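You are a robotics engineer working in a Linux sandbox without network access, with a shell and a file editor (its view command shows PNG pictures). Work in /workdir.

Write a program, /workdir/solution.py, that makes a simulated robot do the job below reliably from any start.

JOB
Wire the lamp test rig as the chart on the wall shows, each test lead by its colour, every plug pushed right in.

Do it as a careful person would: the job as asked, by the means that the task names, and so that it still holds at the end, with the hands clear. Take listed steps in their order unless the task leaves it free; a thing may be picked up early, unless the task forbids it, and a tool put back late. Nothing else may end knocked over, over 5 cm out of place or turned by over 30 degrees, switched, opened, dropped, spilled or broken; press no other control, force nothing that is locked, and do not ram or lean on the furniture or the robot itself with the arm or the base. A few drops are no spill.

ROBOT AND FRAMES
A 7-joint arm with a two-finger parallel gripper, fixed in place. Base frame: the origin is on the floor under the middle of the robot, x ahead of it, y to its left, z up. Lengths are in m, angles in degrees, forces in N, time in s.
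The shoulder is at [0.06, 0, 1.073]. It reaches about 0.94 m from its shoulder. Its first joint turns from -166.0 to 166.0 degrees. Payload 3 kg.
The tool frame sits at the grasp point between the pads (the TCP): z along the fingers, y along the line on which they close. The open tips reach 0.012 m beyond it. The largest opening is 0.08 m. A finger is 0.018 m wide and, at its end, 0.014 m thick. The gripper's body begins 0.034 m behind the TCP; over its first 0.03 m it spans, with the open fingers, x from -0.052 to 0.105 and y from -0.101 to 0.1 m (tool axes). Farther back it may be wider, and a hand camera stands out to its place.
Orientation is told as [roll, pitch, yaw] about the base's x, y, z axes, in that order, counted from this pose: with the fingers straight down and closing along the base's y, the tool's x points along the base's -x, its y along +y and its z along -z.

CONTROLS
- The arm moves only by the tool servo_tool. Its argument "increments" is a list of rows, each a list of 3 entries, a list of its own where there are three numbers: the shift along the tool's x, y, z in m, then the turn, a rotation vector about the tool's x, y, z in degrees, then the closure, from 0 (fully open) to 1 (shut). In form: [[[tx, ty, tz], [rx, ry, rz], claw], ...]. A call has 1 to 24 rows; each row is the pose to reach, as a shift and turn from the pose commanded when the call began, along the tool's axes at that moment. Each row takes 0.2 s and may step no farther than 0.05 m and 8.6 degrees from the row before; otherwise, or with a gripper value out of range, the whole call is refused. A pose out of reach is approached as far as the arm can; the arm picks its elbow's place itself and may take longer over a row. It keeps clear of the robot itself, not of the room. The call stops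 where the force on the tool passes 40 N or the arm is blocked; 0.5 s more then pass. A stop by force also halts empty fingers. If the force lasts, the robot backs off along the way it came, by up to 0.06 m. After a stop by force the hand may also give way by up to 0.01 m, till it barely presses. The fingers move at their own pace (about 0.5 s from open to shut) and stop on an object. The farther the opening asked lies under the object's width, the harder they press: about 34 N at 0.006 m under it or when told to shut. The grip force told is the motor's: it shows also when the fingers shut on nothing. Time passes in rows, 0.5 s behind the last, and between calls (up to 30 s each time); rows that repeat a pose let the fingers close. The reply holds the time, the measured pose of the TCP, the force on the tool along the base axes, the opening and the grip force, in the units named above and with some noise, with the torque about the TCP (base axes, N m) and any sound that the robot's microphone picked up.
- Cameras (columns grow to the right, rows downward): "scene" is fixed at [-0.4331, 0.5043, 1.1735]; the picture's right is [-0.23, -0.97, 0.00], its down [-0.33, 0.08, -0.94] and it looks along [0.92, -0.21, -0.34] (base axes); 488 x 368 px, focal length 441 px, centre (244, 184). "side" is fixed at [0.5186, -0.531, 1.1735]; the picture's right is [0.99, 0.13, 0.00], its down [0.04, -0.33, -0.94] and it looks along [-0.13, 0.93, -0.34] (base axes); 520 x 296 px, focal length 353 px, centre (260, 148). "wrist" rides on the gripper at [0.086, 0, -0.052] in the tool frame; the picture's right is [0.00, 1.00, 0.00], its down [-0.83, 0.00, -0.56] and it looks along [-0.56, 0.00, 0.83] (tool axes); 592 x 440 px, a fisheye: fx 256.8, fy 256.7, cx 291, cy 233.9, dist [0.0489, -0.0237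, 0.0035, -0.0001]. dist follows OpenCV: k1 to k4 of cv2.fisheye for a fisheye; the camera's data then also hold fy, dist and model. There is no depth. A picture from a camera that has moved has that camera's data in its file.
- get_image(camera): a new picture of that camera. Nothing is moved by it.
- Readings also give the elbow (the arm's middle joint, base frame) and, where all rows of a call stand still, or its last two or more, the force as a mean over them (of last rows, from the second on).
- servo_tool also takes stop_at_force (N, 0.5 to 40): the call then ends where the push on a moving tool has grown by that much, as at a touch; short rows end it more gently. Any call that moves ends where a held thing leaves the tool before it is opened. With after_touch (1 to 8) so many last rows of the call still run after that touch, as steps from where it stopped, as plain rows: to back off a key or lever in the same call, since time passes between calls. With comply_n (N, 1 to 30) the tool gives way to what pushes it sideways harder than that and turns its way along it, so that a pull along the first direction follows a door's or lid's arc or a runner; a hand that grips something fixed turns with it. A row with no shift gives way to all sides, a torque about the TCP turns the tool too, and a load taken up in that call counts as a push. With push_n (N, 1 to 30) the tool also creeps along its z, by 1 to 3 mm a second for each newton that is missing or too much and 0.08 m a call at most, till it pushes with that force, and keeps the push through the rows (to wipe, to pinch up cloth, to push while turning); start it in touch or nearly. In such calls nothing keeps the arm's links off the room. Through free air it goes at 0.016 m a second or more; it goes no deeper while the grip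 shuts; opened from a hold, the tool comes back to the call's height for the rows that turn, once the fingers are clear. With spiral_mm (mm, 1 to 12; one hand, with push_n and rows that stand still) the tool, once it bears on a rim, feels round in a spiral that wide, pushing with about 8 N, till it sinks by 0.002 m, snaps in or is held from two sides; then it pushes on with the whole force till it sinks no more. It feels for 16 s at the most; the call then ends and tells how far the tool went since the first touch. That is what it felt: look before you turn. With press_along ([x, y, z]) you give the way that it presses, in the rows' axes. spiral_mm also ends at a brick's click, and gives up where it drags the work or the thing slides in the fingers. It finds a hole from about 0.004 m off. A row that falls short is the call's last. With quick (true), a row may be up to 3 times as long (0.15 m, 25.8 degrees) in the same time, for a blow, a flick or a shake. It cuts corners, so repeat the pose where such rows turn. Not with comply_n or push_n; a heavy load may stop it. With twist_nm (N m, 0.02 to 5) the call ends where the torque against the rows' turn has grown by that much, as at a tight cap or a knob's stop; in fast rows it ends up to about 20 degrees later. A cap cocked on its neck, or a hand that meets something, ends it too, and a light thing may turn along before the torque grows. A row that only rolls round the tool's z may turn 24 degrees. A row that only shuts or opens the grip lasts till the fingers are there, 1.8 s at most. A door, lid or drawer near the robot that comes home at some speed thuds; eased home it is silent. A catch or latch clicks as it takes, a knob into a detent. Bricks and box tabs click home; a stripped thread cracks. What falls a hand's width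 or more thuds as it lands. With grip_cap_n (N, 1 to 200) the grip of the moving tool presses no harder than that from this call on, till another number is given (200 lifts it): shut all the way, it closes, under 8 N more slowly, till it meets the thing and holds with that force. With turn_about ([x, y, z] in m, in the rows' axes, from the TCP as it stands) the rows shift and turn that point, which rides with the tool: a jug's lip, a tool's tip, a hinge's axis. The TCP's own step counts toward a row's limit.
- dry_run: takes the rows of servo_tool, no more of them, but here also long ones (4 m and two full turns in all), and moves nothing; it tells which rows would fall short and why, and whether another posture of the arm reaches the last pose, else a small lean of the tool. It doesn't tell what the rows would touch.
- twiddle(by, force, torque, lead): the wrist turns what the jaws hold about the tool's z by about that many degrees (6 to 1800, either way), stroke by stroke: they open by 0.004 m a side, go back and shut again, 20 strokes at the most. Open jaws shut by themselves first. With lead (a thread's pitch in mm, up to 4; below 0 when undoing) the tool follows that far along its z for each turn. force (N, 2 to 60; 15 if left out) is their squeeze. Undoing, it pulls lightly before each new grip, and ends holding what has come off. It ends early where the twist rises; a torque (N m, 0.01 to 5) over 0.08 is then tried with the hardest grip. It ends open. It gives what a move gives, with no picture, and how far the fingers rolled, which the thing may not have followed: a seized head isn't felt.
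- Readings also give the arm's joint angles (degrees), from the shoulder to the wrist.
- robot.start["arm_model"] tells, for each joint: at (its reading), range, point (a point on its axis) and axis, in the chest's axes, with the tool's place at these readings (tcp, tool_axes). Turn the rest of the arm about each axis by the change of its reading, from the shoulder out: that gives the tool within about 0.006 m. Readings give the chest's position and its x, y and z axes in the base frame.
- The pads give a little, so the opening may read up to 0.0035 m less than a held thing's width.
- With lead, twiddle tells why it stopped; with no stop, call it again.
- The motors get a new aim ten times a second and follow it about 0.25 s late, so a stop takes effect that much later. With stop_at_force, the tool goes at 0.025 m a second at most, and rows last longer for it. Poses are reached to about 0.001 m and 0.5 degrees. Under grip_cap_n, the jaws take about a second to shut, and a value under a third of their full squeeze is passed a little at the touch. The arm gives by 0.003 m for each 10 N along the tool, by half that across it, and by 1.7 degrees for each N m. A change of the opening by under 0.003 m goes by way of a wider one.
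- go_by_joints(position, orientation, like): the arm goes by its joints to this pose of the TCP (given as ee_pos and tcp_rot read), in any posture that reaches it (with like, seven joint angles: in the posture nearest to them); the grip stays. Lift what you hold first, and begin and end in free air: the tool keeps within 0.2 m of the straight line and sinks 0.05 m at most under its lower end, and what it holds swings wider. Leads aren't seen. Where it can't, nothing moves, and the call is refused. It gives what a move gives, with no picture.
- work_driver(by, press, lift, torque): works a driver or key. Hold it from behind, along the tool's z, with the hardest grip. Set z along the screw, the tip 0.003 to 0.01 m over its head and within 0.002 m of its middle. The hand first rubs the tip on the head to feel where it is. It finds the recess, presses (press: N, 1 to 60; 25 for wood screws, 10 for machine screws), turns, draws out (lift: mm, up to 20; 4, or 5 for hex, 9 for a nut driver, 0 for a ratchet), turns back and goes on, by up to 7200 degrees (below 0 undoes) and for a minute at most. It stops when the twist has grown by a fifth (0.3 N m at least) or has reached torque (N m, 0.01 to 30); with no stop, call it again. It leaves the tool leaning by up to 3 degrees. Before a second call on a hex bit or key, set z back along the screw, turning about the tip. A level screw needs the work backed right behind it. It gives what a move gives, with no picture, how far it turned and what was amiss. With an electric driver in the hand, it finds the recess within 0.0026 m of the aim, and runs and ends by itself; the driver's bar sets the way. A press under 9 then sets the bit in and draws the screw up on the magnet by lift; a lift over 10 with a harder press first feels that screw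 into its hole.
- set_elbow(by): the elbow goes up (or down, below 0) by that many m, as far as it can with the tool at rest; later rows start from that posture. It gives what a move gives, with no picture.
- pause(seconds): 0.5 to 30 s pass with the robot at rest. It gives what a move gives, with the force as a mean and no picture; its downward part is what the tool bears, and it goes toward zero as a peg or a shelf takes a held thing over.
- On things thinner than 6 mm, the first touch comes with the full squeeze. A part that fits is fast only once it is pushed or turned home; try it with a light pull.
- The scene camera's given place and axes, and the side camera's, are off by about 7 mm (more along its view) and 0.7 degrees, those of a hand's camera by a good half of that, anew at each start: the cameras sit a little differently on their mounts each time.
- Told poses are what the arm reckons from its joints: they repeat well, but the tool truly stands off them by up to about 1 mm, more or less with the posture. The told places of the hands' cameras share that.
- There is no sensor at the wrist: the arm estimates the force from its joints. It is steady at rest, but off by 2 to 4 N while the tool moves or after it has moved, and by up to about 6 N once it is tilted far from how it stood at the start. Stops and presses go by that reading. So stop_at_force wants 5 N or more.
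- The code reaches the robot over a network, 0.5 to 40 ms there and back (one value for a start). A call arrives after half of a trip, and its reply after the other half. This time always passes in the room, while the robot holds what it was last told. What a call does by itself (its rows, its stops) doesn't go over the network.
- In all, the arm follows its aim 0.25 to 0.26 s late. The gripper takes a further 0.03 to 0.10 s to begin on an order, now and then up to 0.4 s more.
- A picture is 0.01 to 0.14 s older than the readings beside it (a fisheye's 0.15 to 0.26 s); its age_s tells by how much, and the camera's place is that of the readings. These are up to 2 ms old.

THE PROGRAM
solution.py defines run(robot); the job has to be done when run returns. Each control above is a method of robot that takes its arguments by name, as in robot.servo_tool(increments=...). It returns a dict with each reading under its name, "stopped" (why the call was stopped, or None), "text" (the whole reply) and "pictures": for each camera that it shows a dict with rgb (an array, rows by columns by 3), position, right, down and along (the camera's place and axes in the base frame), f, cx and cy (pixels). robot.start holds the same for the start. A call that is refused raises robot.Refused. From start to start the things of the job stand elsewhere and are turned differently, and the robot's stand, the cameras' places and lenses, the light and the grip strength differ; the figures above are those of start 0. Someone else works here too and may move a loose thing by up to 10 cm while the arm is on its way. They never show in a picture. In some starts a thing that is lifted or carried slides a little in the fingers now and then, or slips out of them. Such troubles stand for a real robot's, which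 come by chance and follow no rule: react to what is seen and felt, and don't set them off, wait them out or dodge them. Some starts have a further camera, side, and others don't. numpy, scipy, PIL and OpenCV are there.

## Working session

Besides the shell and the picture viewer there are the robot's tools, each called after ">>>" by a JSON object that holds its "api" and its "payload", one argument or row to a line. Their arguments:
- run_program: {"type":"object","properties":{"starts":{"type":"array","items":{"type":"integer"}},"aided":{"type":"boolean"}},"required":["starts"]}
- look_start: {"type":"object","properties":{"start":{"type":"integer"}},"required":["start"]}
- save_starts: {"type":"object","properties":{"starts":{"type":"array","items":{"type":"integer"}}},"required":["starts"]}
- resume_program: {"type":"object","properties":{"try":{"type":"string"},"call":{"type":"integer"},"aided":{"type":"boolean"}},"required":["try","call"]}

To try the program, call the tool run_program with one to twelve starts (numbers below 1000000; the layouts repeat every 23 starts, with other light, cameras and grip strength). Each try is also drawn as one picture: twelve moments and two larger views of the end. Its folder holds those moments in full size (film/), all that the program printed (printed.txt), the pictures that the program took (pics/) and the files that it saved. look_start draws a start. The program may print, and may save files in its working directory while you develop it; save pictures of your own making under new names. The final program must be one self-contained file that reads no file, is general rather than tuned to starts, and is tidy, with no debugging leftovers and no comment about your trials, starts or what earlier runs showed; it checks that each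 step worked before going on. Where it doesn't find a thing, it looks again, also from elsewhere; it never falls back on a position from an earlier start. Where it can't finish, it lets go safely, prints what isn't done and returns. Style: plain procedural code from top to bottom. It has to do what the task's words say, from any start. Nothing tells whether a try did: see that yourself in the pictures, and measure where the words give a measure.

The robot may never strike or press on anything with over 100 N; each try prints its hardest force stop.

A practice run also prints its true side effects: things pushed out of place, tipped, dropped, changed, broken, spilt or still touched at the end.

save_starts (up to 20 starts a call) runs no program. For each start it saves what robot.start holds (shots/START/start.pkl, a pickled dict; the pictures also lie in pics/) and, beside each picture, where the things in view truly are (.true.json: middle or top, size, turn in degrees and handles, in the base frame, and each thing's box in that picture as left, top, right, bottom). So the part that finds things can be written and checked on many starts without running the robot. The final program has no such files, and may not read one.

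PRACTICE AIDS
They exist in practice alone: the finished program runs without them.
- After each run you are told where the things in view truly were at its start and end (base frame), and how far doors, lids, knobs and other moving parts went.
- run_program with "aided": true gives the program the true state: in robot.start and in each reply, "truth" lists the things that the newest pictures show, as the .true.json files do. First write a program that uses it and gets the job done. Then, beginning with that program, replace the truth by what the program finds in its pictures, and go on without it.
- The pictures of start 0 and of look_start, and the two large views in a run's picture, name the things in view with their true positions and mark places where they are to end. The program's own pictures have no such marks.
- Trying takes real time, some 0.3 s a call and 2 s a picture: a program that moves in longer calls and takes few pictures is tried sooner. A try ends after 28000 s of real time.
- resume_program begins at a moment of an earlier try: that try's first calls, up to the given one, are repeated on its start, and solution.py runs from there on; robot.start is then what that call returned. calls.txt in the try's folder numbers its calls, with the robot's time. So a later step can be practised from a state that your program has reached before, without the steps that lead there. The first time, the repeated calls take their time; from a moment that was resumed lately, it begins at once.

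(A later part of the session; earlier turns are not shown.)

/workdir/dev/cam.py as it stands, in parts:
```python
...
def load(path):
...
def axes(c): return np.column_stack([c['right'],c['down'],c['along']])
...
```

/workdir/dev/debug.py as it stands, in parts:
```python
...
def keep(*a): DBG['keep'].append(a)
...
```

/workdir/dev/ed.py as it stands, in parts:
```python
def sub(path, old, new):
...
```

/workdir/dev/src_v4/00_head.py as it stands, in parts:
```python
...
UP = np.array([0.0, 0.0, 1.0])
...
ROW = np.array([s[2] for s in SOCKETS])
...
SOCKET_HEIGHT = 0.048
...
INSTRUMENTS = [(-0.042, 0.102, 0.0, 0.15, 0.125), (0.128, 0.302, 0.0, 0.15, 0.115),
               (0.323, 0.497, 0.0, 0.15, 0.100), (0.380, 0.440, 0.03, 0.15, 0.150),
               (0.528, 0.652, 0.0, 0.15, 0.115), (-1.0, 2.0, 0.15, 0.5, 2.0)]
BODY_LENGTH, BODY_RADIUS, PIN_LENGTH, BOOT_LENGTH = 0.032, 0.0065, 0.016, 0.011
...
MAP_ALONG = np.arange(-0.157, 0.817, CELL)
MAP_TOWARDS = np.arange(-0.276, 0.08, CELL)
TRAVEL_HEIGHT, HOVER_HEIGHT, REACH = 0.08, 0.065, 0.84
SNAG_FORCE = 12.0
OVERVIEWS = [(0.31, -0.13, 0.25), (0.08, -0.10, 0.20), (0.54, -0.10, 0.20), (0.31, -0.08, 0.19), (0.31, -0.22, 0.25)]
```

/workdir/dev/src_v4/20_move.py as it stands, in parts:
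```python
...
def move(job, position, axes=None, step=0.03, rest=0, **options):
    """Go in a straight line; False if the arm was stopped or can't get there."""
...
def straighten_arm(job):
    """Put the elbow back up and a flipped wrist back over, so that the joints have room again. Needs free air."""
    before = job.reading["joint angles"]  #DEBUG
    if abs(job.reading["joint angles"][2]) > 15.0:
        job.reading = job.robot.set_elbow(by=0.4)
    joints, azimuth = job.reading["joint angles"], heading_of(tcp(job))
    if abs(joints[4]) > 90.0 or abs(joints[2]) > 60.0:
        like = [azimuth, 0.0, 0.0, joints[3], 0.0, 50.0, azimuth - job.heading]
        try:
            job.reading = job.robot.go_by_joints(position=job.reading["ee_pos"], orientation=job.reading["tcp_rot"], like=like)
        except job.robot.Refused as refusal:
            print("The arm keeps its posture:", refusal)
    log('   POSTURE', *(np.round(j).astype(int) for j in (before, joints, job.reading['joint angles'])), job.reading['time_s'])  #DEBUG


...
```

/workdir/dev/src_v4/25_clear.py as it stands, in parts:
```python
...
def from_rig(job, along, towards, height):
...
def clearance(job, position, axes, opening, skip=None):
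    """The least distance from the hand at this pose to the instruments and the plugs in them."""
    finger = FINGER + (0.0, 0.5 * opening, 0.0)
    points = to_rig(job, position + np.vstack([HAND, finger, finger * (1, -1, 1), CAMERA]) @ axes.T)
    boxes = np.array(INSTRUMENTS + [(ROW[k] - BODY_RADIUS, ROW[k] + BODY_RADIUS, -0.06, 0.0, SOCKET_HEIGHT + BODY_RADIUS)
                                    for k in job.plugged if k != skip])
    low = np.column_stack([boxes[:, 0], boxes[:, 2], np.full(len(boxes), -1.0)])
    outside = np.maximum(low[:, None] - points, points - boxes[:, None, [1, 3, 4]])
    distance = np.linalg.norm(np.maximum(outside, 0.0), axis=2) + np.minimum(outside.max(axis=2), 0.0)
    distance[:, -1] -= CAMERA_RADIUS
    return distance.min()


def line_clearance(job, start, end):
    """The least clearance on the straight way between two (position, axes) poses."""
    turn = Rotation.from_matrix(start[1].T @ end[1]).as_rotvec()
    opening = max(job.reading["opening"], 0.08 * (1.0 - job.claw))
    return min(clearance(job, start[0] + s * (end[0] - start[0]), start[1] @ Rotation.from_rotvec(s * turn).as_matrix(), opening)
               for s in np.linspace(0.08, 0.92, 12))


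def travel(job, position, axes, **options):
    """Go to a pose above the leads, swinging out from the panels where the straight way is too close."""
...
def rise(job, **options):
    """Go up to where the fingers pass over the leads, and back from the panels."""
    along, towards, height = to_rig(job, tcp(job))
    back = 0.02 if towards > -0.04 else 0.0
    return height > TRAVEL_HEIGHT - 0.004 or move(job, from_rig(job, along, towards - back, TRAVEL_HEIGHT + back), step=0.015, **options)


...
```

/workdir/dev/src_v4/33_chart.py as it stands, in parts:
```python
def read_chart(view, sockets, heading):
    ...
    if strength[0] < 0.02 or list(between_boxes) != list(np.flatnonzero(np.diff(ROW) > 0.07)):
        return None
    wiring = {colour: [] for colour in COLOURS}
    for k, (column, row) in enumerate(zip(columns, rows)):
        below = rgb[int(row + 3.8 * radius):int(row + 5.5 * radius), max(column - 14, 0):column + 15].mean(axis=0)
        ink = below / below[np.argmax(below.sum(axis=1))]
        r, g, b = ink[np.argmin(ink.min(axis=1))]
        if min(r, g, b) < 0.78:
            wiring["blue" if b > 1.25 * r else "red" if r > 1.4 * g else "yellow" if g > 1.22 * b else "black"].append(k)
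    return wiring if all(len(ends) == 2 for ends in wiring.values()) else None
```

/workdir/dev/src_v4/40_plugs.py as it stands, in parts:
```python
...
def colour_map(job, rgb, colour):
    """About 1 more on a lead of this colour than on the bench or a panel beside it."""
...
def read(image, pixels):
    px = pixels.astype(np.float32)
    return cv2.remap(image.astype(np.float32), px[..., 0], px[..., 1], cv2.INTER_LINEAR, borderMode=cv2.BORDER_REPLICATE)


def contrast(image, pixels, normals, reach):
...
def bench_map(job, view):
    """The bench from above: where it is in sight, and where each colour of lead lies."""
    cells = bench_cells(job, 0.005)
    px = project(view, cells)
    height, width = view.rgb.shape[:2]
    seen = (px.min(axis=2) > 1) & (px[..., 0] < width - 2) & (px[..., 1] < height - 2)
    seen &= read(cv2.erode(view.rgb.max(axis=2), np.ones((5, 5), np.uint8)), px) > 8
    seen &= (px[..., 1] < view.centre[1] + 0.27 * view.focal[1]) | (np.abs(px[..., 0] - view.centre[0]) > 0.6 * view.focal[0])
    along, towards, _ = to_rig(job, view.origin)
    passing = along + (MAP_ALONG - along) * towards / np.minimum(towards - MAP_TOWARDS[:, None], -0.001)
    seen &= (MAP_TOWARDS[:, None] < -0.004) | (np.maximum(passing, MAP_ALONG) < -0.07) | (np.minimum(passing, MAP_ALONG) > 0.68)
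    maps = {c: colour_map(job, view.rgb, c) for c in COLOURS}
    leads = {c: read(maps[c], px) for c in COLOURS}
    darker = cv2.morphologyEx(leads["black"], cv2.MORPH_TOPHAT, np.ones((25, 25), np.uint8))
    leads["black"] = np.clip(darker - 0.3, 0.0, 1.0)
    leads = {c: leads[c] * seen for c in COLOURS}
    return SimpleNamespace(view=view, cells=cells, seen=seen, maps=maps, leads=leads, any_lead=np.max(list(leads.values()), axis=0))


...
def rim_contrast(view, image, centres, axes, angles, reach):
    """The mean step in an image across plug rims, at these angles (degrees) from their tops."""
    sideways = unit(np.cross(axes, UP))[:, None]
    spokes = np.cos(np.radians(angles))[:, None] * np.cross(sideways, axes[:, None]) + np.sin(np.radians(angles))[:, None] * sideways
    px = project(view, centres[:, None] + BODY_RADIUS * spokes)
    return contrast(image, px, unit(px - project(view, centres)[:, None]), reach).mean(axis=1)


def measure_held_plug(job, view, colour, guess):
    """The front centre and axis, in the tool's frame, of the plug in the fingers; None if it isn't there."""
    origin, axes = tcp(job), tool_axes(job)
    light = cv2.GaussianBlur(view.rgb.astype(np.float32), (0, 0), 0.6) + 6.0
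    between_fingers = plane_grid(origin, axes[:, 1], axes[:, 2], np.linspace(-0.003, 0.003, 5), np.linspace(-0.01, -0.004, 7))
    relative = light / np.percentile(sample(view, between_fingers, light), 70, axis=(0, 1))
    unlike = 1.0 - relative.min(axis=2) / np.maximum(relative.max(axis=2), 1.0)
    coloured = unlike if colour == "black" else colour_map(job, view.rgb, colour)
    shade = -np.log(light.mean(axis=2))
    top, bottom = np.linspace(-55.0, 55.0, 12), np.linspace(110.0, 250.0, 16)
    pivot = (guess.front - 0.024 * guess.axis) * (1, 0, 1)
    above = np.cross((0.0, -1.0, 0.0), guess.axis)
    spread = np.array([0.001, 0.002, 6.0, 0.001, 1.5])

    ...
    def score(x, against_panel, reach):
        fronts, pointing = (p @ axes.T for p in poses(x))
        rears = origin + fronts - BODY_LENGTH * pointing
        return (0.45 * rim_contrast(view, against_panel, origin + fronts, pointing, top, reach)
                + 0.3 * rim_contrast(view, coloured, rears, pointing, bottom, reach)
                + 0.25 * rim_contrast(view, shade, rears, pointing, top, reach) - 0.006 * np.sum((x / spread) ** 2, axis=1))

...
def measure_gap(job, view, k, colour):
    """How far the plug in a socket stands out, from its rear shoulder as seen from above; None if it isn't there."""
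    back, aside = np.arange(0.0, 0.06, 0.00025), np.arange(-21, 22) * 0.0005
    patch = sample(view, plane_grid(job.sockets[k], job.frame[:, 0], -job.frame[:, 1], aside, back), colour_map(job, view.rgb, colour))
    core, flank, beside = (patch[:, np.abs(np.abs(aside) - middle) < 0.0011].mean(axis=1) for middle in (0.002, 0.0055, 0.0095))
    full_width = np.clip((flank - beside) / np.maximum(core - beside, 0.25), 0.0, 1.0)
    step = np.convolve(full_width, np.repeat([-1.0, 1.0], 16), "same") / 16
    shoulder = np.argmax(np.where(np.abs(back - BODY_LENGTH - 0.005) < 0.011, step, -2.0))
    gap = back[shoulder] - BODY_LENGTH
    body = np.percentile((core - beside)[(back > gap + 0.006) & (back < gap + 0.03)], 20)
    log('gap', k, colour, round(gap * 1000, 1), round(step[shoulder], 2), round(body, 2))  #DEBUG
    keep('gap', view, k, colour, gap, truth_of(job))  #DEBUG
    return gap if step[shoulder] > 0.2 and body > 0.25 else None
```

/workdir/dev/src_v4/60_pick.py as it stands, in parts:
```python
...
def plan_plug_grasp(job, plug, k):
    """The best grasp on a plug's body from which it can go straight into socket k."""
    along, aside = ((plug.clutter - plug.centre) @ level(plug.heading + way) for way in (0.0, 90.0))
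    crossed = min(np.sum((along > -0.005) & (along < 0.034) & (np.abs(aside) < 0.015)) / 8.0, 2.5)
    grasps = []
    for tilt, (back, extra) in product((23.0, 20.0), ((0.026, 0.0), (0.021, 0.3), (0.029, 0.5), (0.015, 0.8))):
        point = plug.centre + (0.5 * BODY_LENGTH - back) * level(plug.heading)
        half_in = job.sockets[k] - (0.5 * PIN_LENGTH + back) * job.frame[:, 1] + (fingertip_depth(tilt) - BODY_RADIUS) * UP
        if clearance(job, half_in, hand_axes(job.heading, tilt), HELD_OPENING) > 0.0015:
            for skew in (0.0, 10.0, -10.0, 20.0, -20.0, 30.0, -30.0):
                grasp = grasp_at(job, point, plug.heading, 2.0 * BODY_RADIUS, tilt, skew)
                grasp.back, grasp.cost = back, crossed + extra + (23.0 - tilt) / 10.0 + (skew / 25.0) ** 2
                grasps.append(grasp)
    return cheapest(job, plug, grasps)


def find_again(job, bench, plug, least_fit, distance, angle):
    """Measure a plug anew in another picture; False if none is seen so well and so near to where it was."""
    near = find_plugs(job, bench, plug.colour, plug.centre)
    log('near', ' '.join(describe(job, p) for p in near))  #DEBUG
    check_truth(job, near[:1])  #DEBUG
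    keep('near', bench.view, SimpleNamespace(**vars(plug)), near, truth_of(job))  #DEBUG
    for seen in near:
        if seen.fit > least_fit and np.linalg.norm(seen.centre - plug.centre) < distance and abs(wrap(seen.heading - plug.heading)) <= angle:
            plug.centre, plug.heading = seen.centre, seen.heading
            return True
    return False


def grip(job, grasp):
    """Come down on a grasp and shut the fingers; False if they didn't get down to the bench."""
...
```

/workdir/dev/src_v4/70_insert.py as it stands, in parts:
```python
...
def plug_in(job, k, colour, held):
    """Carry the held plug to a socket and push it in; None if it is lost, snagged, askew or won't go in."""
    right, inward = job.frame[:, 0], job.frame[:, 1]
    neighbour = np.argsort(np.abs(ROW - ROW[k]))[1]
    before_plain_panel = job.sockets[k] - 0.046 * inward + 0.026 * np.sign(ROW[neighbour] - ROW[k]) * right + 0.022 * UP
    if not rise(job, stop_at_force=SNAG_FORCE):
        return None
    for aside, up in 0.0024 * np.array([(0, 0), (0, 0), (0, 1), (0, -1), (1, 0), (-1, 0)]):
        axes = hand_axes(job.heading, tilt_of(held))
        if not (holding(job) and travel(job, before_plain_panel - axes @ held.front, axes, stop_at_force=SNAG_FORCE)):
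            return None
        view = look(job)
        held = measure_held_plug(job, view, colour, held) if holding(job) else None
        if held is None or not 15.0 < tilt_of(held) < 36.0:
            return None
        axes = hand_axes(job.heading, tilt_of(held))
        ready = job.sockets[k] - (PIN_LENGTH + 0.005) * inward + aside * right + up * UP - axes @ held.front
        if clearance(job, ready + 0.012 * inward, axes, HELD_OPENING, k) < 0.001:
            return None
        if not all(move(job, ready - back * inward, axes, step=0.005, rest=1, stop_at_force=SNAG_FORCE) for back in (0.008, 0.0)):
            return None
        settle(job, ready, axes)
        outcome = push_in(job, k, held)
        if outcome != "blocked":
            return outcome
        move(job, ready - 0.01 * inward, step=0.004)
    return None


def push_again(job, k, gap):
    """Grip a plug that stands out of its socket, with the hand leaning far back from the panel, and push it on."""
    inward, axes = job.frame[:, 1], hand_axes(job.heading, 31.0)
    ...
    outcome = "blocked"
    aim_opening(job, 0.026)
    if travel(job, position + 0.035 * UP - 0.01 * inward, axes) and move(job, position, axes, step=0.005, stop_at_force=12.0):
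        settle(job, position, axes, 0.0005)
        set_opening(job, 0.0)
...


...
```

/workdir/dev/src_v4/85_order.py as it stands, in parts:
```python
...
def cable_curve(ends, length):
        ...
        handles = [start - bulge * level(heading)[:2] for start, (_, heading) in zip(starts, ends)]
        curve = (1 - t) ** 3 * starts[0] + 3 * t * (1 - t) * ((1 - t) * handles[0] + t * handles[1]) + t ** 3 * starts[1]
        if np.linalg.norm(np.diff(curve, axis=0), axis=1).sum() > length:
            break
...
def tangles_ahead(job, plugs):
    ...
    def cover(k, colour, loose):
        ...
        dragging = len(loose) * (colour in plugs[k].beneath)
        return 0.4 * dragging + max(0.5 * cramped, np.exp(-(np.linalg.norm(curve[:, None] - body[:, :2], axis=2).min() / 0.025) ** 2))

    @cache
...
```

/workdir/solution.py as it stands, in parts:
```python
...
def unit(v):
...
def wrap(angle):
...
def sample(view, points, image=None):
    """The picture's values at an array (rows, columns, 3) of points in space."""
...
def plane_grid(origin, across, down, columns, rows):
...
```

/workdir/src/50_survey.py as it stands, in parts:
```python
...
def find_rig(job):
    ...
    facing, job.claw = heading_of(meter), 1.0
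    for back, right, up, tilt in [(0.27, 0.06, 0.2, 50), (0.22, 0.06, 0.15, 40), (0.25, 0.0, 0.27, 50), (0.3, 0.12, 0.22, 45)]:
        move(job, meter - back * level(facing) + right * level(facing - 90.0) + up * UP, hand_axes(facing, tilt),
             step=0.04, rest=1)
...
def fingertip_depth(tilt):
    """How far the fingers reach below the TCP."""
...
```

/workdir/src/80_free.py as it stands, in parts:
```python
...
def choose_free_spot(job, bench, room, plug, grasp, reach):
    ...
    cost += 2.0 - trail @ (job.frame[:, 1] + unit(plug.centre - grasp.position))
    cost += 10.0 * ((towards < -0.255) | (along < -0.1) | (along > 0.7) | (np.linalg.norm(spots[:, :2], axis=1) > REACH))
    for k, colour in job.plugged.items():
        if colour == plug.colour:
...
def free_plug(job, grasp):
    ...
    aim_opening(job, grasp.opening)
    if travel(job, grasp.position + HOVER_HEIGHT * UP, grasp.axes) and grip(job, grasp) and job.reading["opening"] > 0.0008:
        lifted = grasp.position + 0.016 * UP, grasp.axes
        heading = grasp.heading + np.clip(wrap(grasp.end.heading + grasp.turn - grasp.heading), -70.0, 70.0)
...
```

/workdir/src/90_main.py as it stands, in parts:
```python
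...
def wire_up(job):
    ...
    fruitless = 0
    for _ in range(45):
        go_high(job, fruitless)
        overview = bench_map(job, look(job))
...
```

```bash
cd /workdir && cp solution.py dev/final_before_wrap.py && python3 - <<'E'
exec(open('dev/ed.py').read())
sub('src/20_move.py','''job.robot.go_by_joints(position=job.reading["ee_pos"], orientation=job.reading["tcp_rot"], like=like)''',
'''job.robot.go_by_joints(position=job.reading["ee_pos"], orientation=job.reading["tcp_rot"],
                                                 like=like)''')
sub('src/25_clear.py','''    boxes = np.array(INSTRUMENTS + [(ROW[k] - BODY_RADIUS, ROW[k] + BODY_RADIUS, -0.06, 0.0, SOCKET_HEIGHT + BODY_RADIUS)
                                    for k in job.plugged if k != skip])
''','''    plugs = [(ROW[k] - BODY_RADIUS, ROW[k] + BODY_RADIUS, -0.06, 0.0, SOCKET_HEIGHT + BODY_RADIUS)
             for k in job.plugged if k != skip]
    boxes = np.array(INSTRUMENTS + plugs)
''')
sub('src/25_clear.py','''    return min(clearance(job, start[0] + s * (end[0] - start[0]), start[1] @ Rotation.from_rotvec(s * turn).as_matrix(), opening)
               for s in np.linspace(0.08, 0.92, 12))
''','''    poses = [(start[0] + s * (end[0] - start[0]), start[1] @ Rotation.from_rotvec(s * turn).as_matrix())
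             for s in np.linspace(0.08, 0.92, 12)]
    return min(clearance(job, *pose, opening) for pose in poses)
''')
sub('src/25_clear.py','''    return height > TRAVEL_HEIGHT - 0.004 or move(job, from_rig(job, along, towards - back, TRAVEL_HEIGHT + back), step=0.015, **options)
''','''    clear = from_rig(job, along, towards - back, TRAVEL_HEIGHT + back)
    return height > TRAVEL_HEIGHT - 0.004 or move(job, clear, step=0.015, **options)
''')
sub('src/33_chart.py','''            wiring["blue" if b > 1.25 * r else "red" if r > 1.4 * g else "yellow" if g > 1.22 * b else "black"].append(k)
''','''            colour = "blue" if b > 1.25 * r else "red" if r > 1.4 * g else "yellow" if g > 1.22 * b else "black"
            wiring[colour].append(k)
''')
sub('src/40_plugs.py','''    return cv2.remap(image.astype(np.float32), px[..., 0], px[..., 1], cv2.INTER_LINEAR, borderMode=cv2.BORDER_REPLICATE)
''','''    return cv2.remap(image.astype(np.float32), px[..., 0], px[..., 1], cv2.INTER_LINEAR,
                     borderMode=cv2.BORDER_REPLICATE)
''')
sub('src/40_plugs.py','''    seen &= (px[..., 1] < view.centre[1] + 0.27 * view.focal[1]) | (np.abs(px[..., 0] - view.centre[0]) > 0.6 * view.focal[0])
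''','''    off_centre = (px - view.centre) / view.focal
    behind_fingers = (off_centre[..., 1] >= 0.27) & (np.abs(off_centre[..., 0]) <= 0.6)
''')
sub('src/40_plugs.py','''    seen &= (MAP_TOWARDS[:, None] < -0.004) | (np.maximum(passing, MAP_ALONG) < -0.07) | (np.minimum(passing, MAP_ALONG) > 0.68)
''','''    beside_instruments = (np.maximum(passing, MAP_ALONG) < -0.07) | (np.minimum(passing, MAP_ALONG) > 0.68)
    seen &= ~behind_fingers & ((MAP_TOWARDS[:, None] < -0.004) | beside_instruments)
''')
sub('src/40_plugs.py','''    return SimpleNamespace(view=view, cells=cells, seen=seen, maps=maps, leads=leads, any_lead=np.max(list(leads.values()), axis=0))
''','''    any_lead = np.max(list(leads.values()), axis=0)
    return SimpleNamespace(view=view, cells=cells, seen=seen, maps=maps, leads=leads, any_lead=any_lead)
''')
sub('src/40_plugs.py','''    sideways = unit(np.cross(axes, UP))[:, None]
    spokes = np.cos(np.radians(angles))[:, None] * np.cross(sideways, axes[:, None]) + np.sin(np.radians(angles))[:, None] * sideways
''','''    sideways, turn = unit(np.cross(axes, UP))[:, None], np.radians(angles)[:, None]
    spokes = np.cos(turn) * np.cross(sideways, axes[:, None]) + np.sin(turn) * sideways
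''')
sub('src/40_plugs.py','''plane_grid(origin, axes[:, 1], axes[:, 2], np.linspace(-0.003, 0.003, 5), np.linspace(-0.01, -0.004, 7))''',
'''plane_grid(origin, axes[:, 1], axes[:, 2],
                                 np.linspace(-0.003, 0.003, 5), np.linspace(-0.01, -0.004, 7))''')
sub('src/40_plugs.py','''top, reach) - 0.006 * np.sum((x / spread) ** 2, axis=1))''','''top, reach)
                - 0.006 * np.sum((x / spread) ** 2, axis=1))''')
sub('src/40_plugs.py','''    patch = sample(view, plane_grid(job.sockets[k], job.frame[:, 0], -job.frame[:, 1], aside, back), colour_map(job, view.rgb, colour))
    core, flank, beside = (patch[:, np.abs(np.abs(aside) - middle) < 0.0011].mean(axis=1) for middle in (0.002, 0.0055, 0.0095))
''','''    cells = plane_grid(job.sockets[k], job.frame[:, 0], -job.frame[:, 1], aside, back)
    patch = sample(view, cells, colour_map(job, view.rgb, colour))
    core, flank, beside = (patch[:, np.abs(np.abs(aside) - middle) < 0.0011].mean(axis=1)
                           for middle in (0.002, 0.0055, 0.0095))
''')
sub('src/50_survey.py','''(0.22, 0.06, 0.15, 40), (0.25, 0.0, 0.27, 50)''','''(0.22, 0.06, 0.15, 40),
                                  (0.25, 0.0, 0.27, 50)''')
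sub('src/60_pick.py','''        half_in = job.sockets[k] - (0.5 * PIN_LENGTH + back) * job.frame[:, 1] + (fingertip_depth(tilt) - BODY_RADIUS) * UP
''','''        half_in = (job.sockets[k] - (0.5 * PIN_LENGTH + back) * job.frame[:, 1]
                   + (fingertip_depth(tilt) - BODY_RADIUS) * UP)
''')
sub('src/60_pick.py','''        if seen.fit > least_fit and np.linalg.norm(seen.centre - plug.centre) < distance and abs(wrap(seen.heading - plug.heading)) <= angle:
''','''        moved, turned = np.linalg.norm(seen.centre - plug.centre), abs(wrap(seen.heading - plug.heading))
        if seen.fit > least_fit and moved < distance and turned <= angle:
''')
sub('src/70_insert.py','''        if not all(move(job, ready - back * inward, axes, step=0.005, rest=1, stop_at_force=SNAG_FORCE) for back in (0.008, 0.0)):
            return None
''','''        for position in (ready - 0.008 * inward, ready):
            if not move(job, position, axes, step=0.005, rest=1, stop_at_force=SNAG_FORCE):
                return None
''')
sub('src/70_insert.py','''    if travel(job, position + 0.035 * UP - 0.01 * inward, axes) and move(job, position, axes, step=0.005, stop_at_force=12.0):
''','''    if (travel(job, position + 0.035 * UP - 0.01 * inward, axes)
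            and move(job, position, axes, step=0.005, stop_at_force=SNAG_FORCE)):
''')
sub('src/80_free.py','''    cost += 10.0 * ((towards < -0.255) | (along < -0.1) | (along > 0.7) | (np.linalg.norm(spots[:, :2], axis=1) > REACH))
''','''    too_far = np.linalg.norm(spots[:, :2], axis=1) > REACH
    cost += 10.0 * (too_far | (towards < -0.255) | (along < -0.1) | (along > 0.7))
''')
sub('src/80_free.py','''    if travel(job, grasp.position + HOVER_HEIGHT * UP, grasp.axes) and grip(job, grasp) and job.reading["opening"] > 0.0008:
''','''    gripped = travel(job, grasp.position + HOVER_HEIGHT * UP, grasp.axes) and grip(job, grasp)
    if gripped and job.reading["opening"] > 0.0008:
''')
sub('src/85_order.py','''        curve = (1 - t) ** 3 * starts[0] + 3 * t * (1 - t) * ((1 - t) * handles[0] + t * handles[1]) + t ** 3 * starts[1]
''','''        curve = ((1 - t) ** 3 * starts[0] + t ** 3 * starts[1]
                 + 3 * t * (1 - t) * ((1 - t) * handles[0] + t * handles[1]))
''')
sub('src/85_order.py','''        return 0.4 * dragging + max(0.5 * cramped, np.exp(-(np.linalg.norm(curve[:, None] - body[:, :2], axis=2).min() / 0.025) ** 2))
''','''        apart = np.linalg.norm(curve[:, None] - body[:, :2], axis=2).min()
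        return 0.4 * dragging + max(0.5 * cramped, np.exp(-(apart / 0.025) ** 2))
''')
sub('src/90_main.py','''    for _ in range(45):
''','''    for _ in range(MOST_STEPS):
''')
sub('src/00_head.py','''SNAG_FORCE = 12.0
OVERVIEWS''','''SNAG_FORCE, MOST_STEPS = 12.0, 45

# Places in the rig's frame from which the hand camera looks over the bench.
OVERVIEWS''')
E
./build.sh final && awk 'length>120' solution.py | wc -l && cat > dev/same.py <<'E'
import pickle,numpy as np
from types import SimpleNamespace
A={};B={}
exec(open('/workdir/dev/final_before_wrap.py').read(),A); exec(open('/workdir/solution.py').read(),B)
st,K=pickle.load(open('/workdir/runs/021_start79/keep.pkl','rb')); job=SimpleNamespace(**st)
n=0
for k in K:
    if k[0]=='over':
        job.plugged=k[2]; job.mishaps=k[4]; out=[]
        for M in (A,B):
            b=M['bench_map'](job,k[1]); pr=M['loose_plugs'](job,b); p,s=M['choose_plug'](job,pr); g=M['plan_plug_grasp'](job,p,s); c=M['plan_cable_grasp'](job,b,p)
            ok=M['find_again'](job,b,p,0.5,0.045,180.0)
            lc=M['line_clearance'](job,(M['from_rig'](job,0.1,-0.1,0.08),M['hand_axes'](45,23)),(M['from_rig'](job,0.4,-0.06,0.07),M['hand_axes'](65,10)))
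            out.append((int(b.seen.sum()),s,tuple(p.centre.round(6)),g and round(g.cost,6),c and round(c.cost+c.end_cost,6),ok,round(lc,8)))
        n+=1; assert out[0]==out[1],out
    if k[0]=='gap':
        n+=1; assert A['measure_gap'](job,*k[1:4])==B['measure_gap'](job,*k[1:4])
    if k[0]=='held':
        from scipy.spatial.transform import Rotation as R
        job.reading=dict(job.reading,ee_pos=k[3],tcp_rot=R.from_matrix(k[4]@A['FINGERS_DOWN']).as_euler('xyz',degrees=True))
        a,b=(M['measure_held_plug'](job,k[1],k[2],k[5]) for M in (A,B)); n+=1; assert np.allclose(a.front,b.front)
print('same',n)
E
python3 dev/same.py; sed -n 1,52p solution.py; tail -42 solution.py
```

```text
0
same 37
"""Wire the lamp test rig as the wall chart shows.

The hand camera finds the row of sockets, reads the chart and is calibrated on the sockets.
Each plug is then picked off the bench, measured in the fingers, pushed into its socket and checked.
"""
from functools import cache
from itertools import combinations, product
from types import SimpleNamespace

import cv2
import numpy as np
from scipy.optimize import least_squares
from scipy.spatial.transform import Rotation

UP = np.array([0.0, 0.0, 1.0])
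FINGERS_DOWN = np.diag([-1.0, 1.0, -1.0])
COLOURS = ("red", "black", "yellow", "blue")

# The sockets from left to right: name, ring colour, distance along the row of instruments.
SOCKETS = [("SUPPLY +", "red", 0.0), ("SUPPLY -", "black", 0.060),
           ("METER A", "red", 0.163), ("METER V", "red", 0.215), ("METER COM", "black", 0.267),
           ("LAMP -", "black", 0.358), ("LAMP +", "red", 0.410), ("LAMP SENSOR", "blue", 0.462),
           ("LUX IN", "blue", 0.562), ("LUX OUT", "yellow", 0.618)]
ROW = np.array([s[2] for s in SOCKETS])
RING_RADIUS = 0.0095
SOCKET_HEIGHT = 0.048
WALL_DISTANCE = 0.17

# The instruments as boxes in the rig's frame: left, right, front, back, top.
INSTRUMENTS = [(-0.042, 0.102, 0.0, 0.15, 0.125), (0.128, 0.302, 0.0, 0.15, 0.115),
               (0.323, 0.497, 0.0, 0.15, 0.100), (0.380, 0.440, 0.03, 0.15, 0.150),
               (0.528, 0.652, 0.0, 0.15, 0.115), (-1.0, 2.0, 0.15, 0.5, 2.0)]

BODY_LENGTH, BODY_RADIUS, PIN_LENGTH, BOOT_LENGTH = 0.032, 0.0065, 0.016, 0.011
CABLE_LENGTH, CABLE_WIDTH, HELD_OPENING = 0.32, 0.004, 0.0115

# The map of the bench top, in the rig's frame.
CELL = 0.001
MAP_ALONG = np.arange(-0.157, 0.817, CELL)
MAP_TOWARDS = np.arange(-0.276, 0.08, CELL)

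TRAVEL_HEIGHT, HOVER_HEIGHT, REACH = 0.08, 0.065, 0.84
SNAG_FORCE, MOST_STEPS = 12.0, 45

# Places in the rig's frame from which the hand camera looks over the bench.
OVERVIEWS = [(0.31, -0.13, 0.25), (0.08, -0.10, 0.20), (0.54, -0.10, 0.20), (0.31, -0.08, 0.19), (0.31, -0.22, 0.25)]


# ---------------------------------------------------------------- geometry and cameras

def unit(v):
    return v / np.linalg.norm(v, axis=-1, keepdims=True)
    else:
        job.mishaps.append(plug.centre)
    return bool(direct or by_cable)


def check_all(job):
    for k, colour in sorted((k, c) for c in COLOURS for k in job.wiring[c]):
        check_socket(job, k, colour, "home" if k in job.plugged else None)


def wire_up(job):
    """Go on until every plug has been seen to be right in, or nothing helps any more."""
    fruitless = 0
    for _ in range(MOST_STEPS):
        go_high(job, fruitless)
        overview = bench_map(job, look(job))
        fruitless = 0 if next_step(job, overview) else fruitless + 1
        if len(job.plugged) == 2 * len(COLOURS) or fruitless == len(OVERVIEWS):
            check_all(job)
        if len(job.plugged) == 2 * len(COLOURS):
            return
        if fruitless > len(OVERVIEWS):
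            unfinished = [colour for colour in COLOURS if open_sockets(job, colour)]
            draw_out_hidden_plug(job, overview, unfinished[len(job.mishaps) % len(unfinished)])
            fruitless = 0


def run(robot):
    job = SimpleNamespace(robot=robot, reading=robot.start, claw=0.0, plugged={}, mishaps=[])
    if not any(find_rig(job) and calibrate(job) for _ in range(2)):
        print("Nothing is wired: the rig and its chart could not be made out.")
        return
    measure_bench(job)
    try:
        wire_up(job)
    except robot.Refused as refusal:
        print("The robot refused a move:", refusal)
        let_go(job)
    go_high(job)
    for colour in COLOURS:
        for k in open_sockets(job, colour):
            print(f"Not done: the {colour} lead is not right in {SOCKETS[k][0]}.")
```

>>> {"api": "run_program", "payload": {
  "starts": [103,104,105,106,107,108,109,110,111,112,113,114]
}}

```text
start 103: the program ran to its end; ended at 542 s after 392 calls; force stops 0; side effects: none; picture: runs/022_start103/film.png
truly, at the start (base frame, m): red test lead middle [0.218, 0.503, 0.742]; red test plug middle [0.306, 0.588, 0.746], turned -70.0 degrees; red test plug middle [0.34, 0.494, 0.746], turned -70.0 degrees; black test lead middle [0.386, 0.331, 0.742]; black test plug middle [0.428, 0.474, 0.746], turned -51.0 degrees; black test plug middle [0.535, 0.341, 0.746], turned -51.0 degrees; yellow test lead middle [0.53, 0.218, 0.742]; yellow test plug middle [0.596, 0.321, 0.746], turned -57.0 degrees; yellow test plug middle [0.651, 0.237, 0.746], turned -57.0 degrees; blue test lead middle [0.692, 0.095, 0.742]; blue test plug middle [0.737, 0.209, 0.746], turned -45.0 degrees; blue test plug middle [0.807, 0.138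, 0.746], turned -45.0 degrees
truly, at the end (base frame, m): red test lead middle [0.386, 0.495, 0.764]; red test plug middle [0.401, 0.627, 0.788], turned -45.0 degrees; red test plug middle [0.516, 0.512, 0.788], turned -45.0 degrees; black test lead middle [0.478, 0.41, 0.767]; black test plug middle [0.443, 0.585, 0.788], turned -45.0 degrees; black test plug middle [0.654, 0.374, 0.788], turned -45.0 degrees; yellow test lead middle [0.565, 0.314, 0.763]; yellow test plug middle [0.59, 0.438, 0.788], turned -45.0 degrees; yellow test plug middle [0.691, 0.337, 0.788], turned -45.0 degrees; blue test lead middle [0.685, 0.19, 0.764]; blue test plug middle [0.728, 0.3, 0.788], turned -45.0 degrees; blue test plug middle [0.798, 0.23, 0.788], turned -45.0 degrees

start 104: the program ran to its end; ended at 592 s after 431 calls; force stops 0; side effects: none; picture: runs/022_start104/film.png
truly, at the start (base frame, m): red test lead middle [0.171, 0.571, 0.743]; red test plug middle [0.247, 0.668, 0.746], turned -62.0 degrees; red test plug middle [0.293, 0.579, 0.747], turned -62.0 degrees; black test lead middle [0.295, 0.499, 0.742]; black test plug middle [0.333, 0.643, 0.746], turned -50.0 degrees; black test plug middle [0.443, 0.513, 0.746], turned -50.0 degrees; yellow test lead middle [0.5, 0.296, 0.742]; yellow test plug middle [0.55, 0.408, 0.746], turned -48.0 degrees; yellow test plug middle [0.617, 0.333, 0.746], turned -48.0 degrees; blue test lead middle [0.566, 0.16, 0.742]; blue test plug middle [0.623, 0.268, 0.746], turned -52.0 degrees; blue test plug middle [0.685, 0.189, 0.746], turned -52.0 degrees
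truly, at the end (base frame, m): red test lead middle [0.314, 0.568, 0.764]; red test plug middle [0.33, 0.698, 0.788], turned -45.0 degrees; red test plug middle [0.445, 0.583, 0.788], turned -45.0 degrees; black test lead middle [0.406, 0.482, 0.766]; black test plug middle [0.373, 0.655, 0.788], turned -45.0 degrees; black test plug middle [0.583, 0.445, 0.788], turned -45.0 degrees; yellow test lead middle [0.494, 0.384, 0.763]; yellow test plug middle [0.519, 0.509, 0.788], turned -45.0 degrees; yellow test plug middle [0.62, 0.408, 0.788], turned -45.0 degrees; blue test lead middle [0.615, 0.26, 0.764]; blue test plug middle [0.657, 0.371, 0.788], turned -45.0 degrees; blue test plug middle [0.728, 0.3, 0.788], turned -44.0 degrees

start 105: the program ran to its end; ended at 629 s after 440 calls; force stops 0; side effects: none; picture: runs/022_start105/film.png
truly, at the start (base frame, m): red test lead middle [0.262, 0.461, 0.744]; red test plug middle [0.285, 0.587, 0.746], turned -35.0 degrees; red test plug middle [0.36, 0.521, 0.746], turned -28.0 degrees; black test lead middle [0.332, 0.354, 0.743]; black test plug middle [0.396, 0.482, 0.747], turned -60.0 degrees; black test plug middle [0.48, 0.349, 0.746], turned -59.0 degrees; yellow test lead middle [0.471, 0.189, 0.742]; yellow test plug middle [0.554, 0.28, 0.746], turned -66.0 degrees; yellow test plug middle [0.594, 0.188, 0.746], turned -66.0 degrees; blue test lead middle [0.633, 0.031, 0.742]; blue test plug middle [0.655, 0.151, 0.746], turned -35.0 degrees; blue test plug middle [0.737, 0.094, 0.746], turned -35.0 degrees
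truly, at the end (base frame, m): red test lead middle [0.349, 0.463, 0.762]; red test plug middle [0.366, 0.592, 0.788], turned -45.0 degrees; red test plug middle [0.481, 0.477, 0.788], turned -45.0 degrees; black test lead middle [0.447, 0.371, 0.767]; black test plug middle [0.408, 0.549, 0.788], turned -45.0 degrees; black test plug middle [0.619, 0.339, 0.788], turned -45.0 degrees; yellow test lead middle [0.529, 0.279, 0.763]; yellow test plug middle [0.554, 0.403, 0.788], turned -45.0 degrees; yellow test plug middle [0.655, 0.302, 0.788], turned -45.0 degrees; blue test lead middle [0.649, 0.155, 0.765]; blue test plug middle [0.692, 0.265, 0.788], turned -45.0 degrees; blue test plug middle [0.763, 0.194, 0.788], turned -44.0 degrees

start 106: the program ran to its end; ended at 549 s after 411 calls; force stops 0; side effects: none; picture: runs/022_start106/film.png
truly, at the start (base frame, m): red test lead middle [0.373, 0.357, 0.742]; red test plug middle [0.366, 0.479, 0.746], turned -24.0 degrees; red test plug middle [0.459, 0.443, 0.746], turned -21.0 degrees; black test lead middle [0.379, 0.284, 0.743]; black test plug middle [0.387, 0.432, 0.746], turned -35.0 degrees; black test plug middle [0.519, 0.331, 0.746], turned -37.0 degrees; yellow test lead middle [0.366, 0.212, 0.743]; yellow test plug middle [0.436, 0.312, 0.746], turned -59.0 degrees; yellow test plug middle [0.488, 0.227, 0.746], turned -59.0 degrees; blue test lead middle [0.496, 0.073, 0.741]; blue test plug middle [0.541, 0.186, 0.746], turned -46.0 degrees; blue test plug middle [0.611, 0.115, 0.746], turned -46.0 degrees
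truly, at the end (base frame, m): red test lead middle [0.348, 0.462, 0.763]; red test plug middle [0.366, 0.592, 0.788], turned -45.0 degrees; red test plug middle [0.481, 0.477, 0.788], turned -44.0 degrees; black test lead middle [0.445, 0.373, 0.764]; black test plug middle [0.408, 0.549, 0.788], turned -45.0 degrees; black test plug middle [0.619, 0.339, 0.788], turned -45.0 degrees; yellow test lead middle [0.529, 0.279, 0.764]; yellow test plug middle [0.554, 0.403, 0.788], turned -45.0 degrees; yellow test plug middle [0.656, 0.302, 0.788], turned -45.0 degrees; blue test lead middle [0.653, 0.151, 0.765]; blue test plug middle [0.692, 0.265, 0.788], turned -45.0 degrees; blue test plug middle [0.763, 0.194, 0.788], turned -45.0 degrees

start 107: the program ran to its end; ended at 516 s after 391 calls; force stops 0; side effects: none; picture: runs/022_start107/film.png
truly, at the start (base frame, m): red test lead middle [0.332, 0.43, 0.742]; red test plug middle [0.346, 0.552, 0.746], turned -31.0 degrees; red test plug middle [0.432, 0.501, 0.746], turned -31.0 degrees; black test lead middle [0.491, 0.277, 0.743]; black test plug middle [0.571, 0.402, 0.746], turned -67.0 degrees; black test plug middle [0.637, 0.246, 0.746], turned -68.0 degrees; yellow test lead middle [0.574, 0.205, 0.742]; yellow test plug middle [0.629, 0.315, 0.746], turned -51.0 degrees; yellow test plug middle [0.692, 0.238, 0.746], turned -51.0 degrees; blue test lead middle [0.674, 0.091, 0.742]; blue test plug middle [0.732, 0.199, 0.746], turned -53.0 degrees; blue test plug middle [0.793, 0.119, 0.746], turned -53.0 degrees
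truly, at the end (base frame, m): red test lead middle [0.421, 0.46, 0.764]; red test plug middle [0.436, 0.592, 0.788], turned -45.0 degrees; red test plug middle [0.552, 0.477, 0.788], turned -45.0 degrees; black test lead middle [0.513, 0.374, 0.769]; black test plug middle [0.479, 0.549, 0.788], turned -45.0 degrees; black test plug middle [0.689, 0.339, 0.788], turned -45.0 degrees; yellow test lead middle [0.6, 0.279, 0.763]; yellow test plug middle [0.625, 0.403, 0.788], turned -45.0 degrees; yellow test plug middle [0.726, 0.302, 0.788], turned -44.0 degrees; blue test lead middle [0.723, 0.152, 0.764]; blue test plug middle [0.763, 0.265, 0.788], turned -45.0 degrees; blue test plug middle [0.834, 0.194, 0.788], turned -45.0 degrees

start 108: the program ran to its end; ended at 542 s after 412 calls; force stops 0; side effects: none; picture: runs/022_start108/film.png
truly, at the start (base frame, m): red test lead middle [0.37, 0.269, 0.741]; red test plug middle [0.412, 0.383, 0.746], turned -44.0 degrees; red test plug middle [0.483, 0.314, 0.746], turned -44.0 degrees; black test lead middle [0.401, 0.366, 0.743]; black test plug middle [0.434, 0.506, 0.746], turned -44.0 degrees; black test plug middle [0.556, 0.388, 0.746], turned -44.0 degrees; yellow test lead middle [0.565, 0.141, 0.742]; yellow test plug middle [0.626, 0.247, 0.746], turned -54.0 degrees; yellow test plug middle [0.685, 0.166, 0.746], turned -54.0 degrees; blue test lead middle [0.745, 0.027, 0.742]; blue test plug middle [0.757, 0.149, 0.746], turned -30.0 degrees; blue test plug middle [0.843, 0.099, 0.746], turned -30.0 degrees
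truly, at the end (base frame, m): red test lead middle [0.46, 0.422, 0.765]; red test plug middle [0.472, 0.557, 0.788], turned -45.0 degrees; red test plug middle [0.587, 0.441, 0.788], turned -45.0 degrees; black test lead middle [0.548, 0.34, 0.763]; black test plug middle [0.514, 0.514, 0.788], turned -45.0 degrees; black test plug middle [0.725, 0.303, 0.788], turned -45.0 degrees; yellow test lead middle [0.637, 0.241, 0.764]; yellow test plug middle [0.66, 0.368, 0.788], turned -45.0 degrees; yellow test plug middle [0.762, 0.266, 0.788], turned -45.0 degrees; blue test lead middle [0.758, 0.117, 0.764]; blue test plug middle [0.798, 0.23, 0.788], turned -45.0 degrees; blue test plug middle [0.869, 0.159, 0.788], turned -45.0 degrees

start 109: the program ran to its end; ended at 575 s after 414 calls; force stops 0; side effects: none; picture: runs/022_start109/film.png
truly, at the start (base frame, m): red test lead middle [0.289, 0.417, 0.742]; red test plug middle [0.307, 0.538, 0.746], turned -33.0 degrees; red test plug middle [0.391, 0.484, 0.746], turned -33.0 degrees; black test lead middle [0.436, 0.268, 0.742]; black test plug middle [0.428, 0.417, 0.746], turned -32.0 degrees; black test plug middle [0.572, 0.327, 0.746], turned -32.0 degrees; yellow test lead middle [0.553, 0.151, 0.742]; yellow test plug middle [0.623, 0.251, 0.746], turned -59.0 degrees; yellow test plug middle [0.674, 0.165, 0.746], turned -59.0 degrees; blue test lead middle [0.637, -0.046, 0.742]; blue test plug middle [0.597, 0.07, 0.746], turned -5.0 degrees; blue test plug middle [0.696, 0.061, 0.746], turned -5.0 degrees
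truly, at the end (base frame, m): red test lead middle [0.381, 0.431, 0.765]; red test plug middle [0.401, 0.556, 0.788], turned -45.0 degrees; red test plug middle [0.516, 0.441, 0.788], turned -45.0 degrees; black test lead middle [0.481, 0.34, 0.76]; black test plug middle [0.443, 0.514, 0.788], turned -45.0 degrees; black test plug middle [0.654, 0.303, 0.788], turned -45.0 degrees; yellow test lead middle [0.565, 0.243, 0.763]; yellow test plug middle [0.59, 0.368, 0.788], turned -45.0 degrees; yellow test plug middle [0.691, 0.267, 0.788], turned -45.0 degrees; blue test lead middle [0.688, 0.117, 0.764]; blue test plug middle [0.728, 0.23, 0.788], turned -45.0 degrees; blue test plug middle [0.798, 0.159, 0.788], turned -45.0 degrees

start 110: the program ran to its end; ended at 580 s after 428 calls; force stops 0; side effects: none; picture: runs/022_start110/film.png
truly, at the start (base frame, m): red test lead middle [0.343, 0.468, 0.743]; red test plug middle [0.315, 0.59, 0.746], turned -9.0 degrees; red test plug middle [0.408, 0.567, 0.746], turned -9.0 degrees; black test lead middle [0.423, 0.368, 0.743]; black test plug middle [0.485, 0.503, 0.746], turned -60.0 degrees; black test plug middle [0.571, 0.358, 0.746], turned -59.0 degrees; yellow test lead middle [0.61, 0.227, 0.742]; yellow test plug middle [0.636, 0.339, 0.746], turned -31.0 degrees; yellow test plug middle [0.722, 0.288, 0.746], turned -31.0 degrees; blue test lead middle [0.638, 0.048, 0.735]; blue test plug middle [0.618, 0.168, 0.746], turned -15.0 degrees; blue test plug middle [0.713, 0.142, 0.746], turned -15.0 degrees
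truly, at the end (base frame, m): red test lead middle [0.421, 0.531, 0.764]; red test plug middle [0.436, 0.663, 0.788], turned -45.0 degrees; red test plug middle [0.552, 0.547, 0.788], turned -45.0 degrees; black test lead middle [0.519, 0.462, 0.79]; black test plug middle [0.479, 0.62, 0.788], turned -45.0 degrees; black test plug middle [0.689, 0.409, 0.788], turned -45.0 degrees; yellow test lead middle [0.595, 0.355, 0.764]; yellow test plug middle [0.625, 0.474, 0.788], turned -45.0 degrees; yellow test plug middle [0.726, 0.373, 0.788], turned -45.0 degrees; blue test lead middle [0.724, 0.222, 0.765]; blue test plug middle [0.763, 0.336, 0.788], turned -45.0 degrees; blue test plug middle [0.834, 0.265, 0.788], turned -45.0 degrees

start 111: the program ran to its end; ended at 579 s after 425 calls; force stops 0; side effects: none; picture: runs/022_start111/film.png
truly, at the start (base frame, m): red test lead middle [0.281, 0.437, 0.742]; red test plug middle [0.351, 0.538, 0.746], turned -59.0 degrees; red test plug middle [0.403, 0.452, 0.746], turned -59.0 degrees; black test lead middle [0.442, 0.205, 0.743]; black test plug middle [0.471, 0.345, 0.746], turned -42.0 degrees; black test plug middle [0.598, 0.231, 0.746], turned -42.0 degrees; yellow test lead middle [0.434, 0.178, 0.742]; yellow test plug middle [0.524, 0.261, 0.746], turned -71.0 degrees; yellow test plug middle [0.555, 0.167, 0.746], turned -71.0 degrees; blue test lead middle [0.762, -0.045, 0.742]; blue test plug middle [0.75, 0.077, 0.746], turned -18.0 degrees; blue test plug middle [0.845, 0.046, 0.746], turned -18.0 degrees
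truly, at the end (base frame, m): red test lead middle [0.421, 0.389, 0.764]; red test plug middle [0.436, 0.521, 0.788], turned -46.0 degrees; red test plug middle [0.551, 0.406, 0.788], turned -45.0 degrees; black test lead middle [0.51, 0.306, 0.768]; black test plug middle [0.479, 0.479, 0.788], turned -45.0 degrees; black test plug middle [0.689, 0.268, 0.788], turned -45.0 degrees; yellow test lead middle [0.599, 0.209, 0.763]; yellow test plug middle [0.625, 0.332, 0.788], turned -45.0 degrees; yellow test plug middle [0.726, 0.231, 0.788], turned -45.0 degrees; blue test lead middle [0.721, 0.083, 0.764]; blue test plug middle [0.763, 0.194, 0.788], turned -45.0 degrees; blue test plug middle [0.834, 0.124, 0.788], turned -44.0 degrees

start 112: the program ran to its end; ended at 559 s after 421 calls; force stops 0; side effects: none; picture: runs/022_start112/film.png
truly, at the start (base frame, m): red test lead middle [0.318, 0.358, 0.745]; red test plug middle [0.348, 0.478, 0.746], turned -37.0 degrees; red test plug middle [0.425, 0.415, 0.746], turned -37.0 degrees; black test lead middle [0.338, 0.398, 0.742]; black test plug middle [0.413, 0.526, 0.746], turned -65.0 degrees; black test plug middle [0.484, 0.372, 0.746], turned -65.0 degrees; yellow test lead middle [0.499, 0.25, 0.742]; yellow test plug middle [0.589, 0.333, 0.746], turned -71.0 degrees; yellow test plug middle [0.621, 0.238, 0.746], turned -71.0 degrees; blue test lead middle [0.703, 0.054, 0.742]; blue test plug middle [0.702, 0.177, 0.746], turned -24.0 degrees; blue test plug middle [0.794, 0.137, 0.746], turned -24.0 degrees
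truly, at the end (base frame, m): red test lead middle [0.386, 0.495, 0.763]; red test plug middle [0.401, 0.627, 0.788], turned -45.0 degrees; red test plug middle [0.516, 0.512, 0.788], turned -45.0 degrees; black test lead middle [0.476, 0.41, 0.769]; black test plug middle [0.443, 0.585, 0.788], turned -45.0 degrees; black test plug middle [0.654, 0.374, 0.788], turned -45.0 degrees; yellow test lead middle [0.565, 0.314, 0.763]; yellow test plug middle [0.59, 0.438, 0.788], turned -45.0 degrees; yellow test plug middle [0.691, 0.337, 0.788], turned -44.0 degrees; blue test lead middle [0.687, 0.187, 0.764]; blue test plug middle [0.728, 0.3, 0.788], turned -45.0 degrees; blue test plug middle [0.798, 0.23, 0.788], turned -45.0 degrees

start 113: the program ran to its end; ended at 543 s after 400 calls; force stops 0; side effects: none; picture: runs/022_start113/film.png
truly, at the start (base frame, m): red test lead middle [0.206, 0.649, 0.742]; red test plug middle [0.302, 0.725, 0.746], turned -76.0 degrees; red test plug middle [0.327, 0.629, 0.746], turned -76.0 degrees; black test lead middle [0.356, 0.46, 0.743]; black test plug middle [0.435, 0.586, 0.746], turned -67.0 degrees; black test plug middle [0.502, 0.43, 0.746], turned -67.0 degrees; yellow test lead middle [0.46, 0.403, 0.742]; yellow test plug middle [0.536, 0.498, 0.746], turned -63.0 degrees; yellow test plug middle [0.582, 0.408, 0.746], turned -63.0 degrees; blue test lead middle [0.646, 0.156, 0.742]; blue test plug middle [0.643, 0.278, 0.746], turned -23.0 degrees; blue test plug middle [0.736, 0.24, 0.746], turned -23.0 degrees
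truly, at the end (base frame, m): red test lead middle [0.351, 0.601, 0.763]; red test plug middle [0.366, 0.733, 0.788], turned -46.0 degrees; red test plug middle [0.481, 0.618, 0.788], turned -45.0 degrees; black test lead middle [0.441, 0.518, 0.765]; black test plug middle [0.408, 0.691, 0.788], turned -45.0 degrees; black test plug middle [0.619, 0.48, 0.788], turned -45.0 degrees; yellow test lead middle [0.532, 0.417, 0.763]; yellow test plug middle [0.554, 0.544, 0.788], turned -45.0 degrees; yellow test plug middle [0.655, 0.443, 0.788], turned -45.0 degrees; blue test lead middle [0.652, 0.293, 0.764]; blue test plug middle [0.692, 0.406, 0.788], turned -45.0 degrees; blue test plug middle [0.763, 0.336, 0.788], turned -45.0 degrees

start 114: the program ran to its end; ended at 546 s after 408 calls; force stops 0; side effects: none; picture: runs/022_start114/film.png
truly, at the start (base frame, m): red test lead middle [0.344, 0.535, 0.742]; red test plug middle [0.374, 0.653, 0.746], turned -38.0 degrees; red test plug middle [0.452, 0.591, 0.746], turned -38.0 degrees; black test lead middle [0.419, 0.401, 0.743]; black test plug middle [0.52, 0.515, 0.746], turned -77.0 degrees; black test plug middle [0.558, 0.331, 0.746], turned -83.0 degrees; yellow test lead middle [0.485, 0.276, 0.742]; yellow test plug middle [0.541, 0.387, 0.746], turned -54.0 degrees; yellow test plug middle [0.601, 0.307, 0.746], turned -49.0 degrees; blue test lead middle [0.661, 0.2, 0.742]; blue test plug middle [0.714, 0.309, 0.746], turned -50.0 degrees; blue test plug middle [0.778, 0.233, 0.746], turned -50.0 degrees
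truly, at the end (base frame, m): red test lead middle [0.421, 0.531, 0.763]; red test plug middle [0.436, 0.662, 0.788], turned -45.0 degrees; red test plug middle [0.551, 0.547, 0.788], turned -45.0 degrees; black test lead middle [0.514, 0.444, 0.767]; black test plug middle [0.479, 0.62, 0.788], turned -45.0 degrees; black test plug middle [0.689, 0.409, 0.788], turned -45.0 degrees; yellow test lead middle [0.602, 0.347, 0.764]; yellow test plug middle [0.625, 0.474, 0.788], turned -45.0 degrees; yellow test plug middle [0.726, 0.373, 0.788], turned -45.0 degrees; blue test lead middle [0.723, 0.223, 0.764]; blue test plug middle [0.763, 0.336, 0.788], turned -45.0 degrees; blue test plug middle [0.834, 0.265, 0.788], turned -45.0 degrees
```

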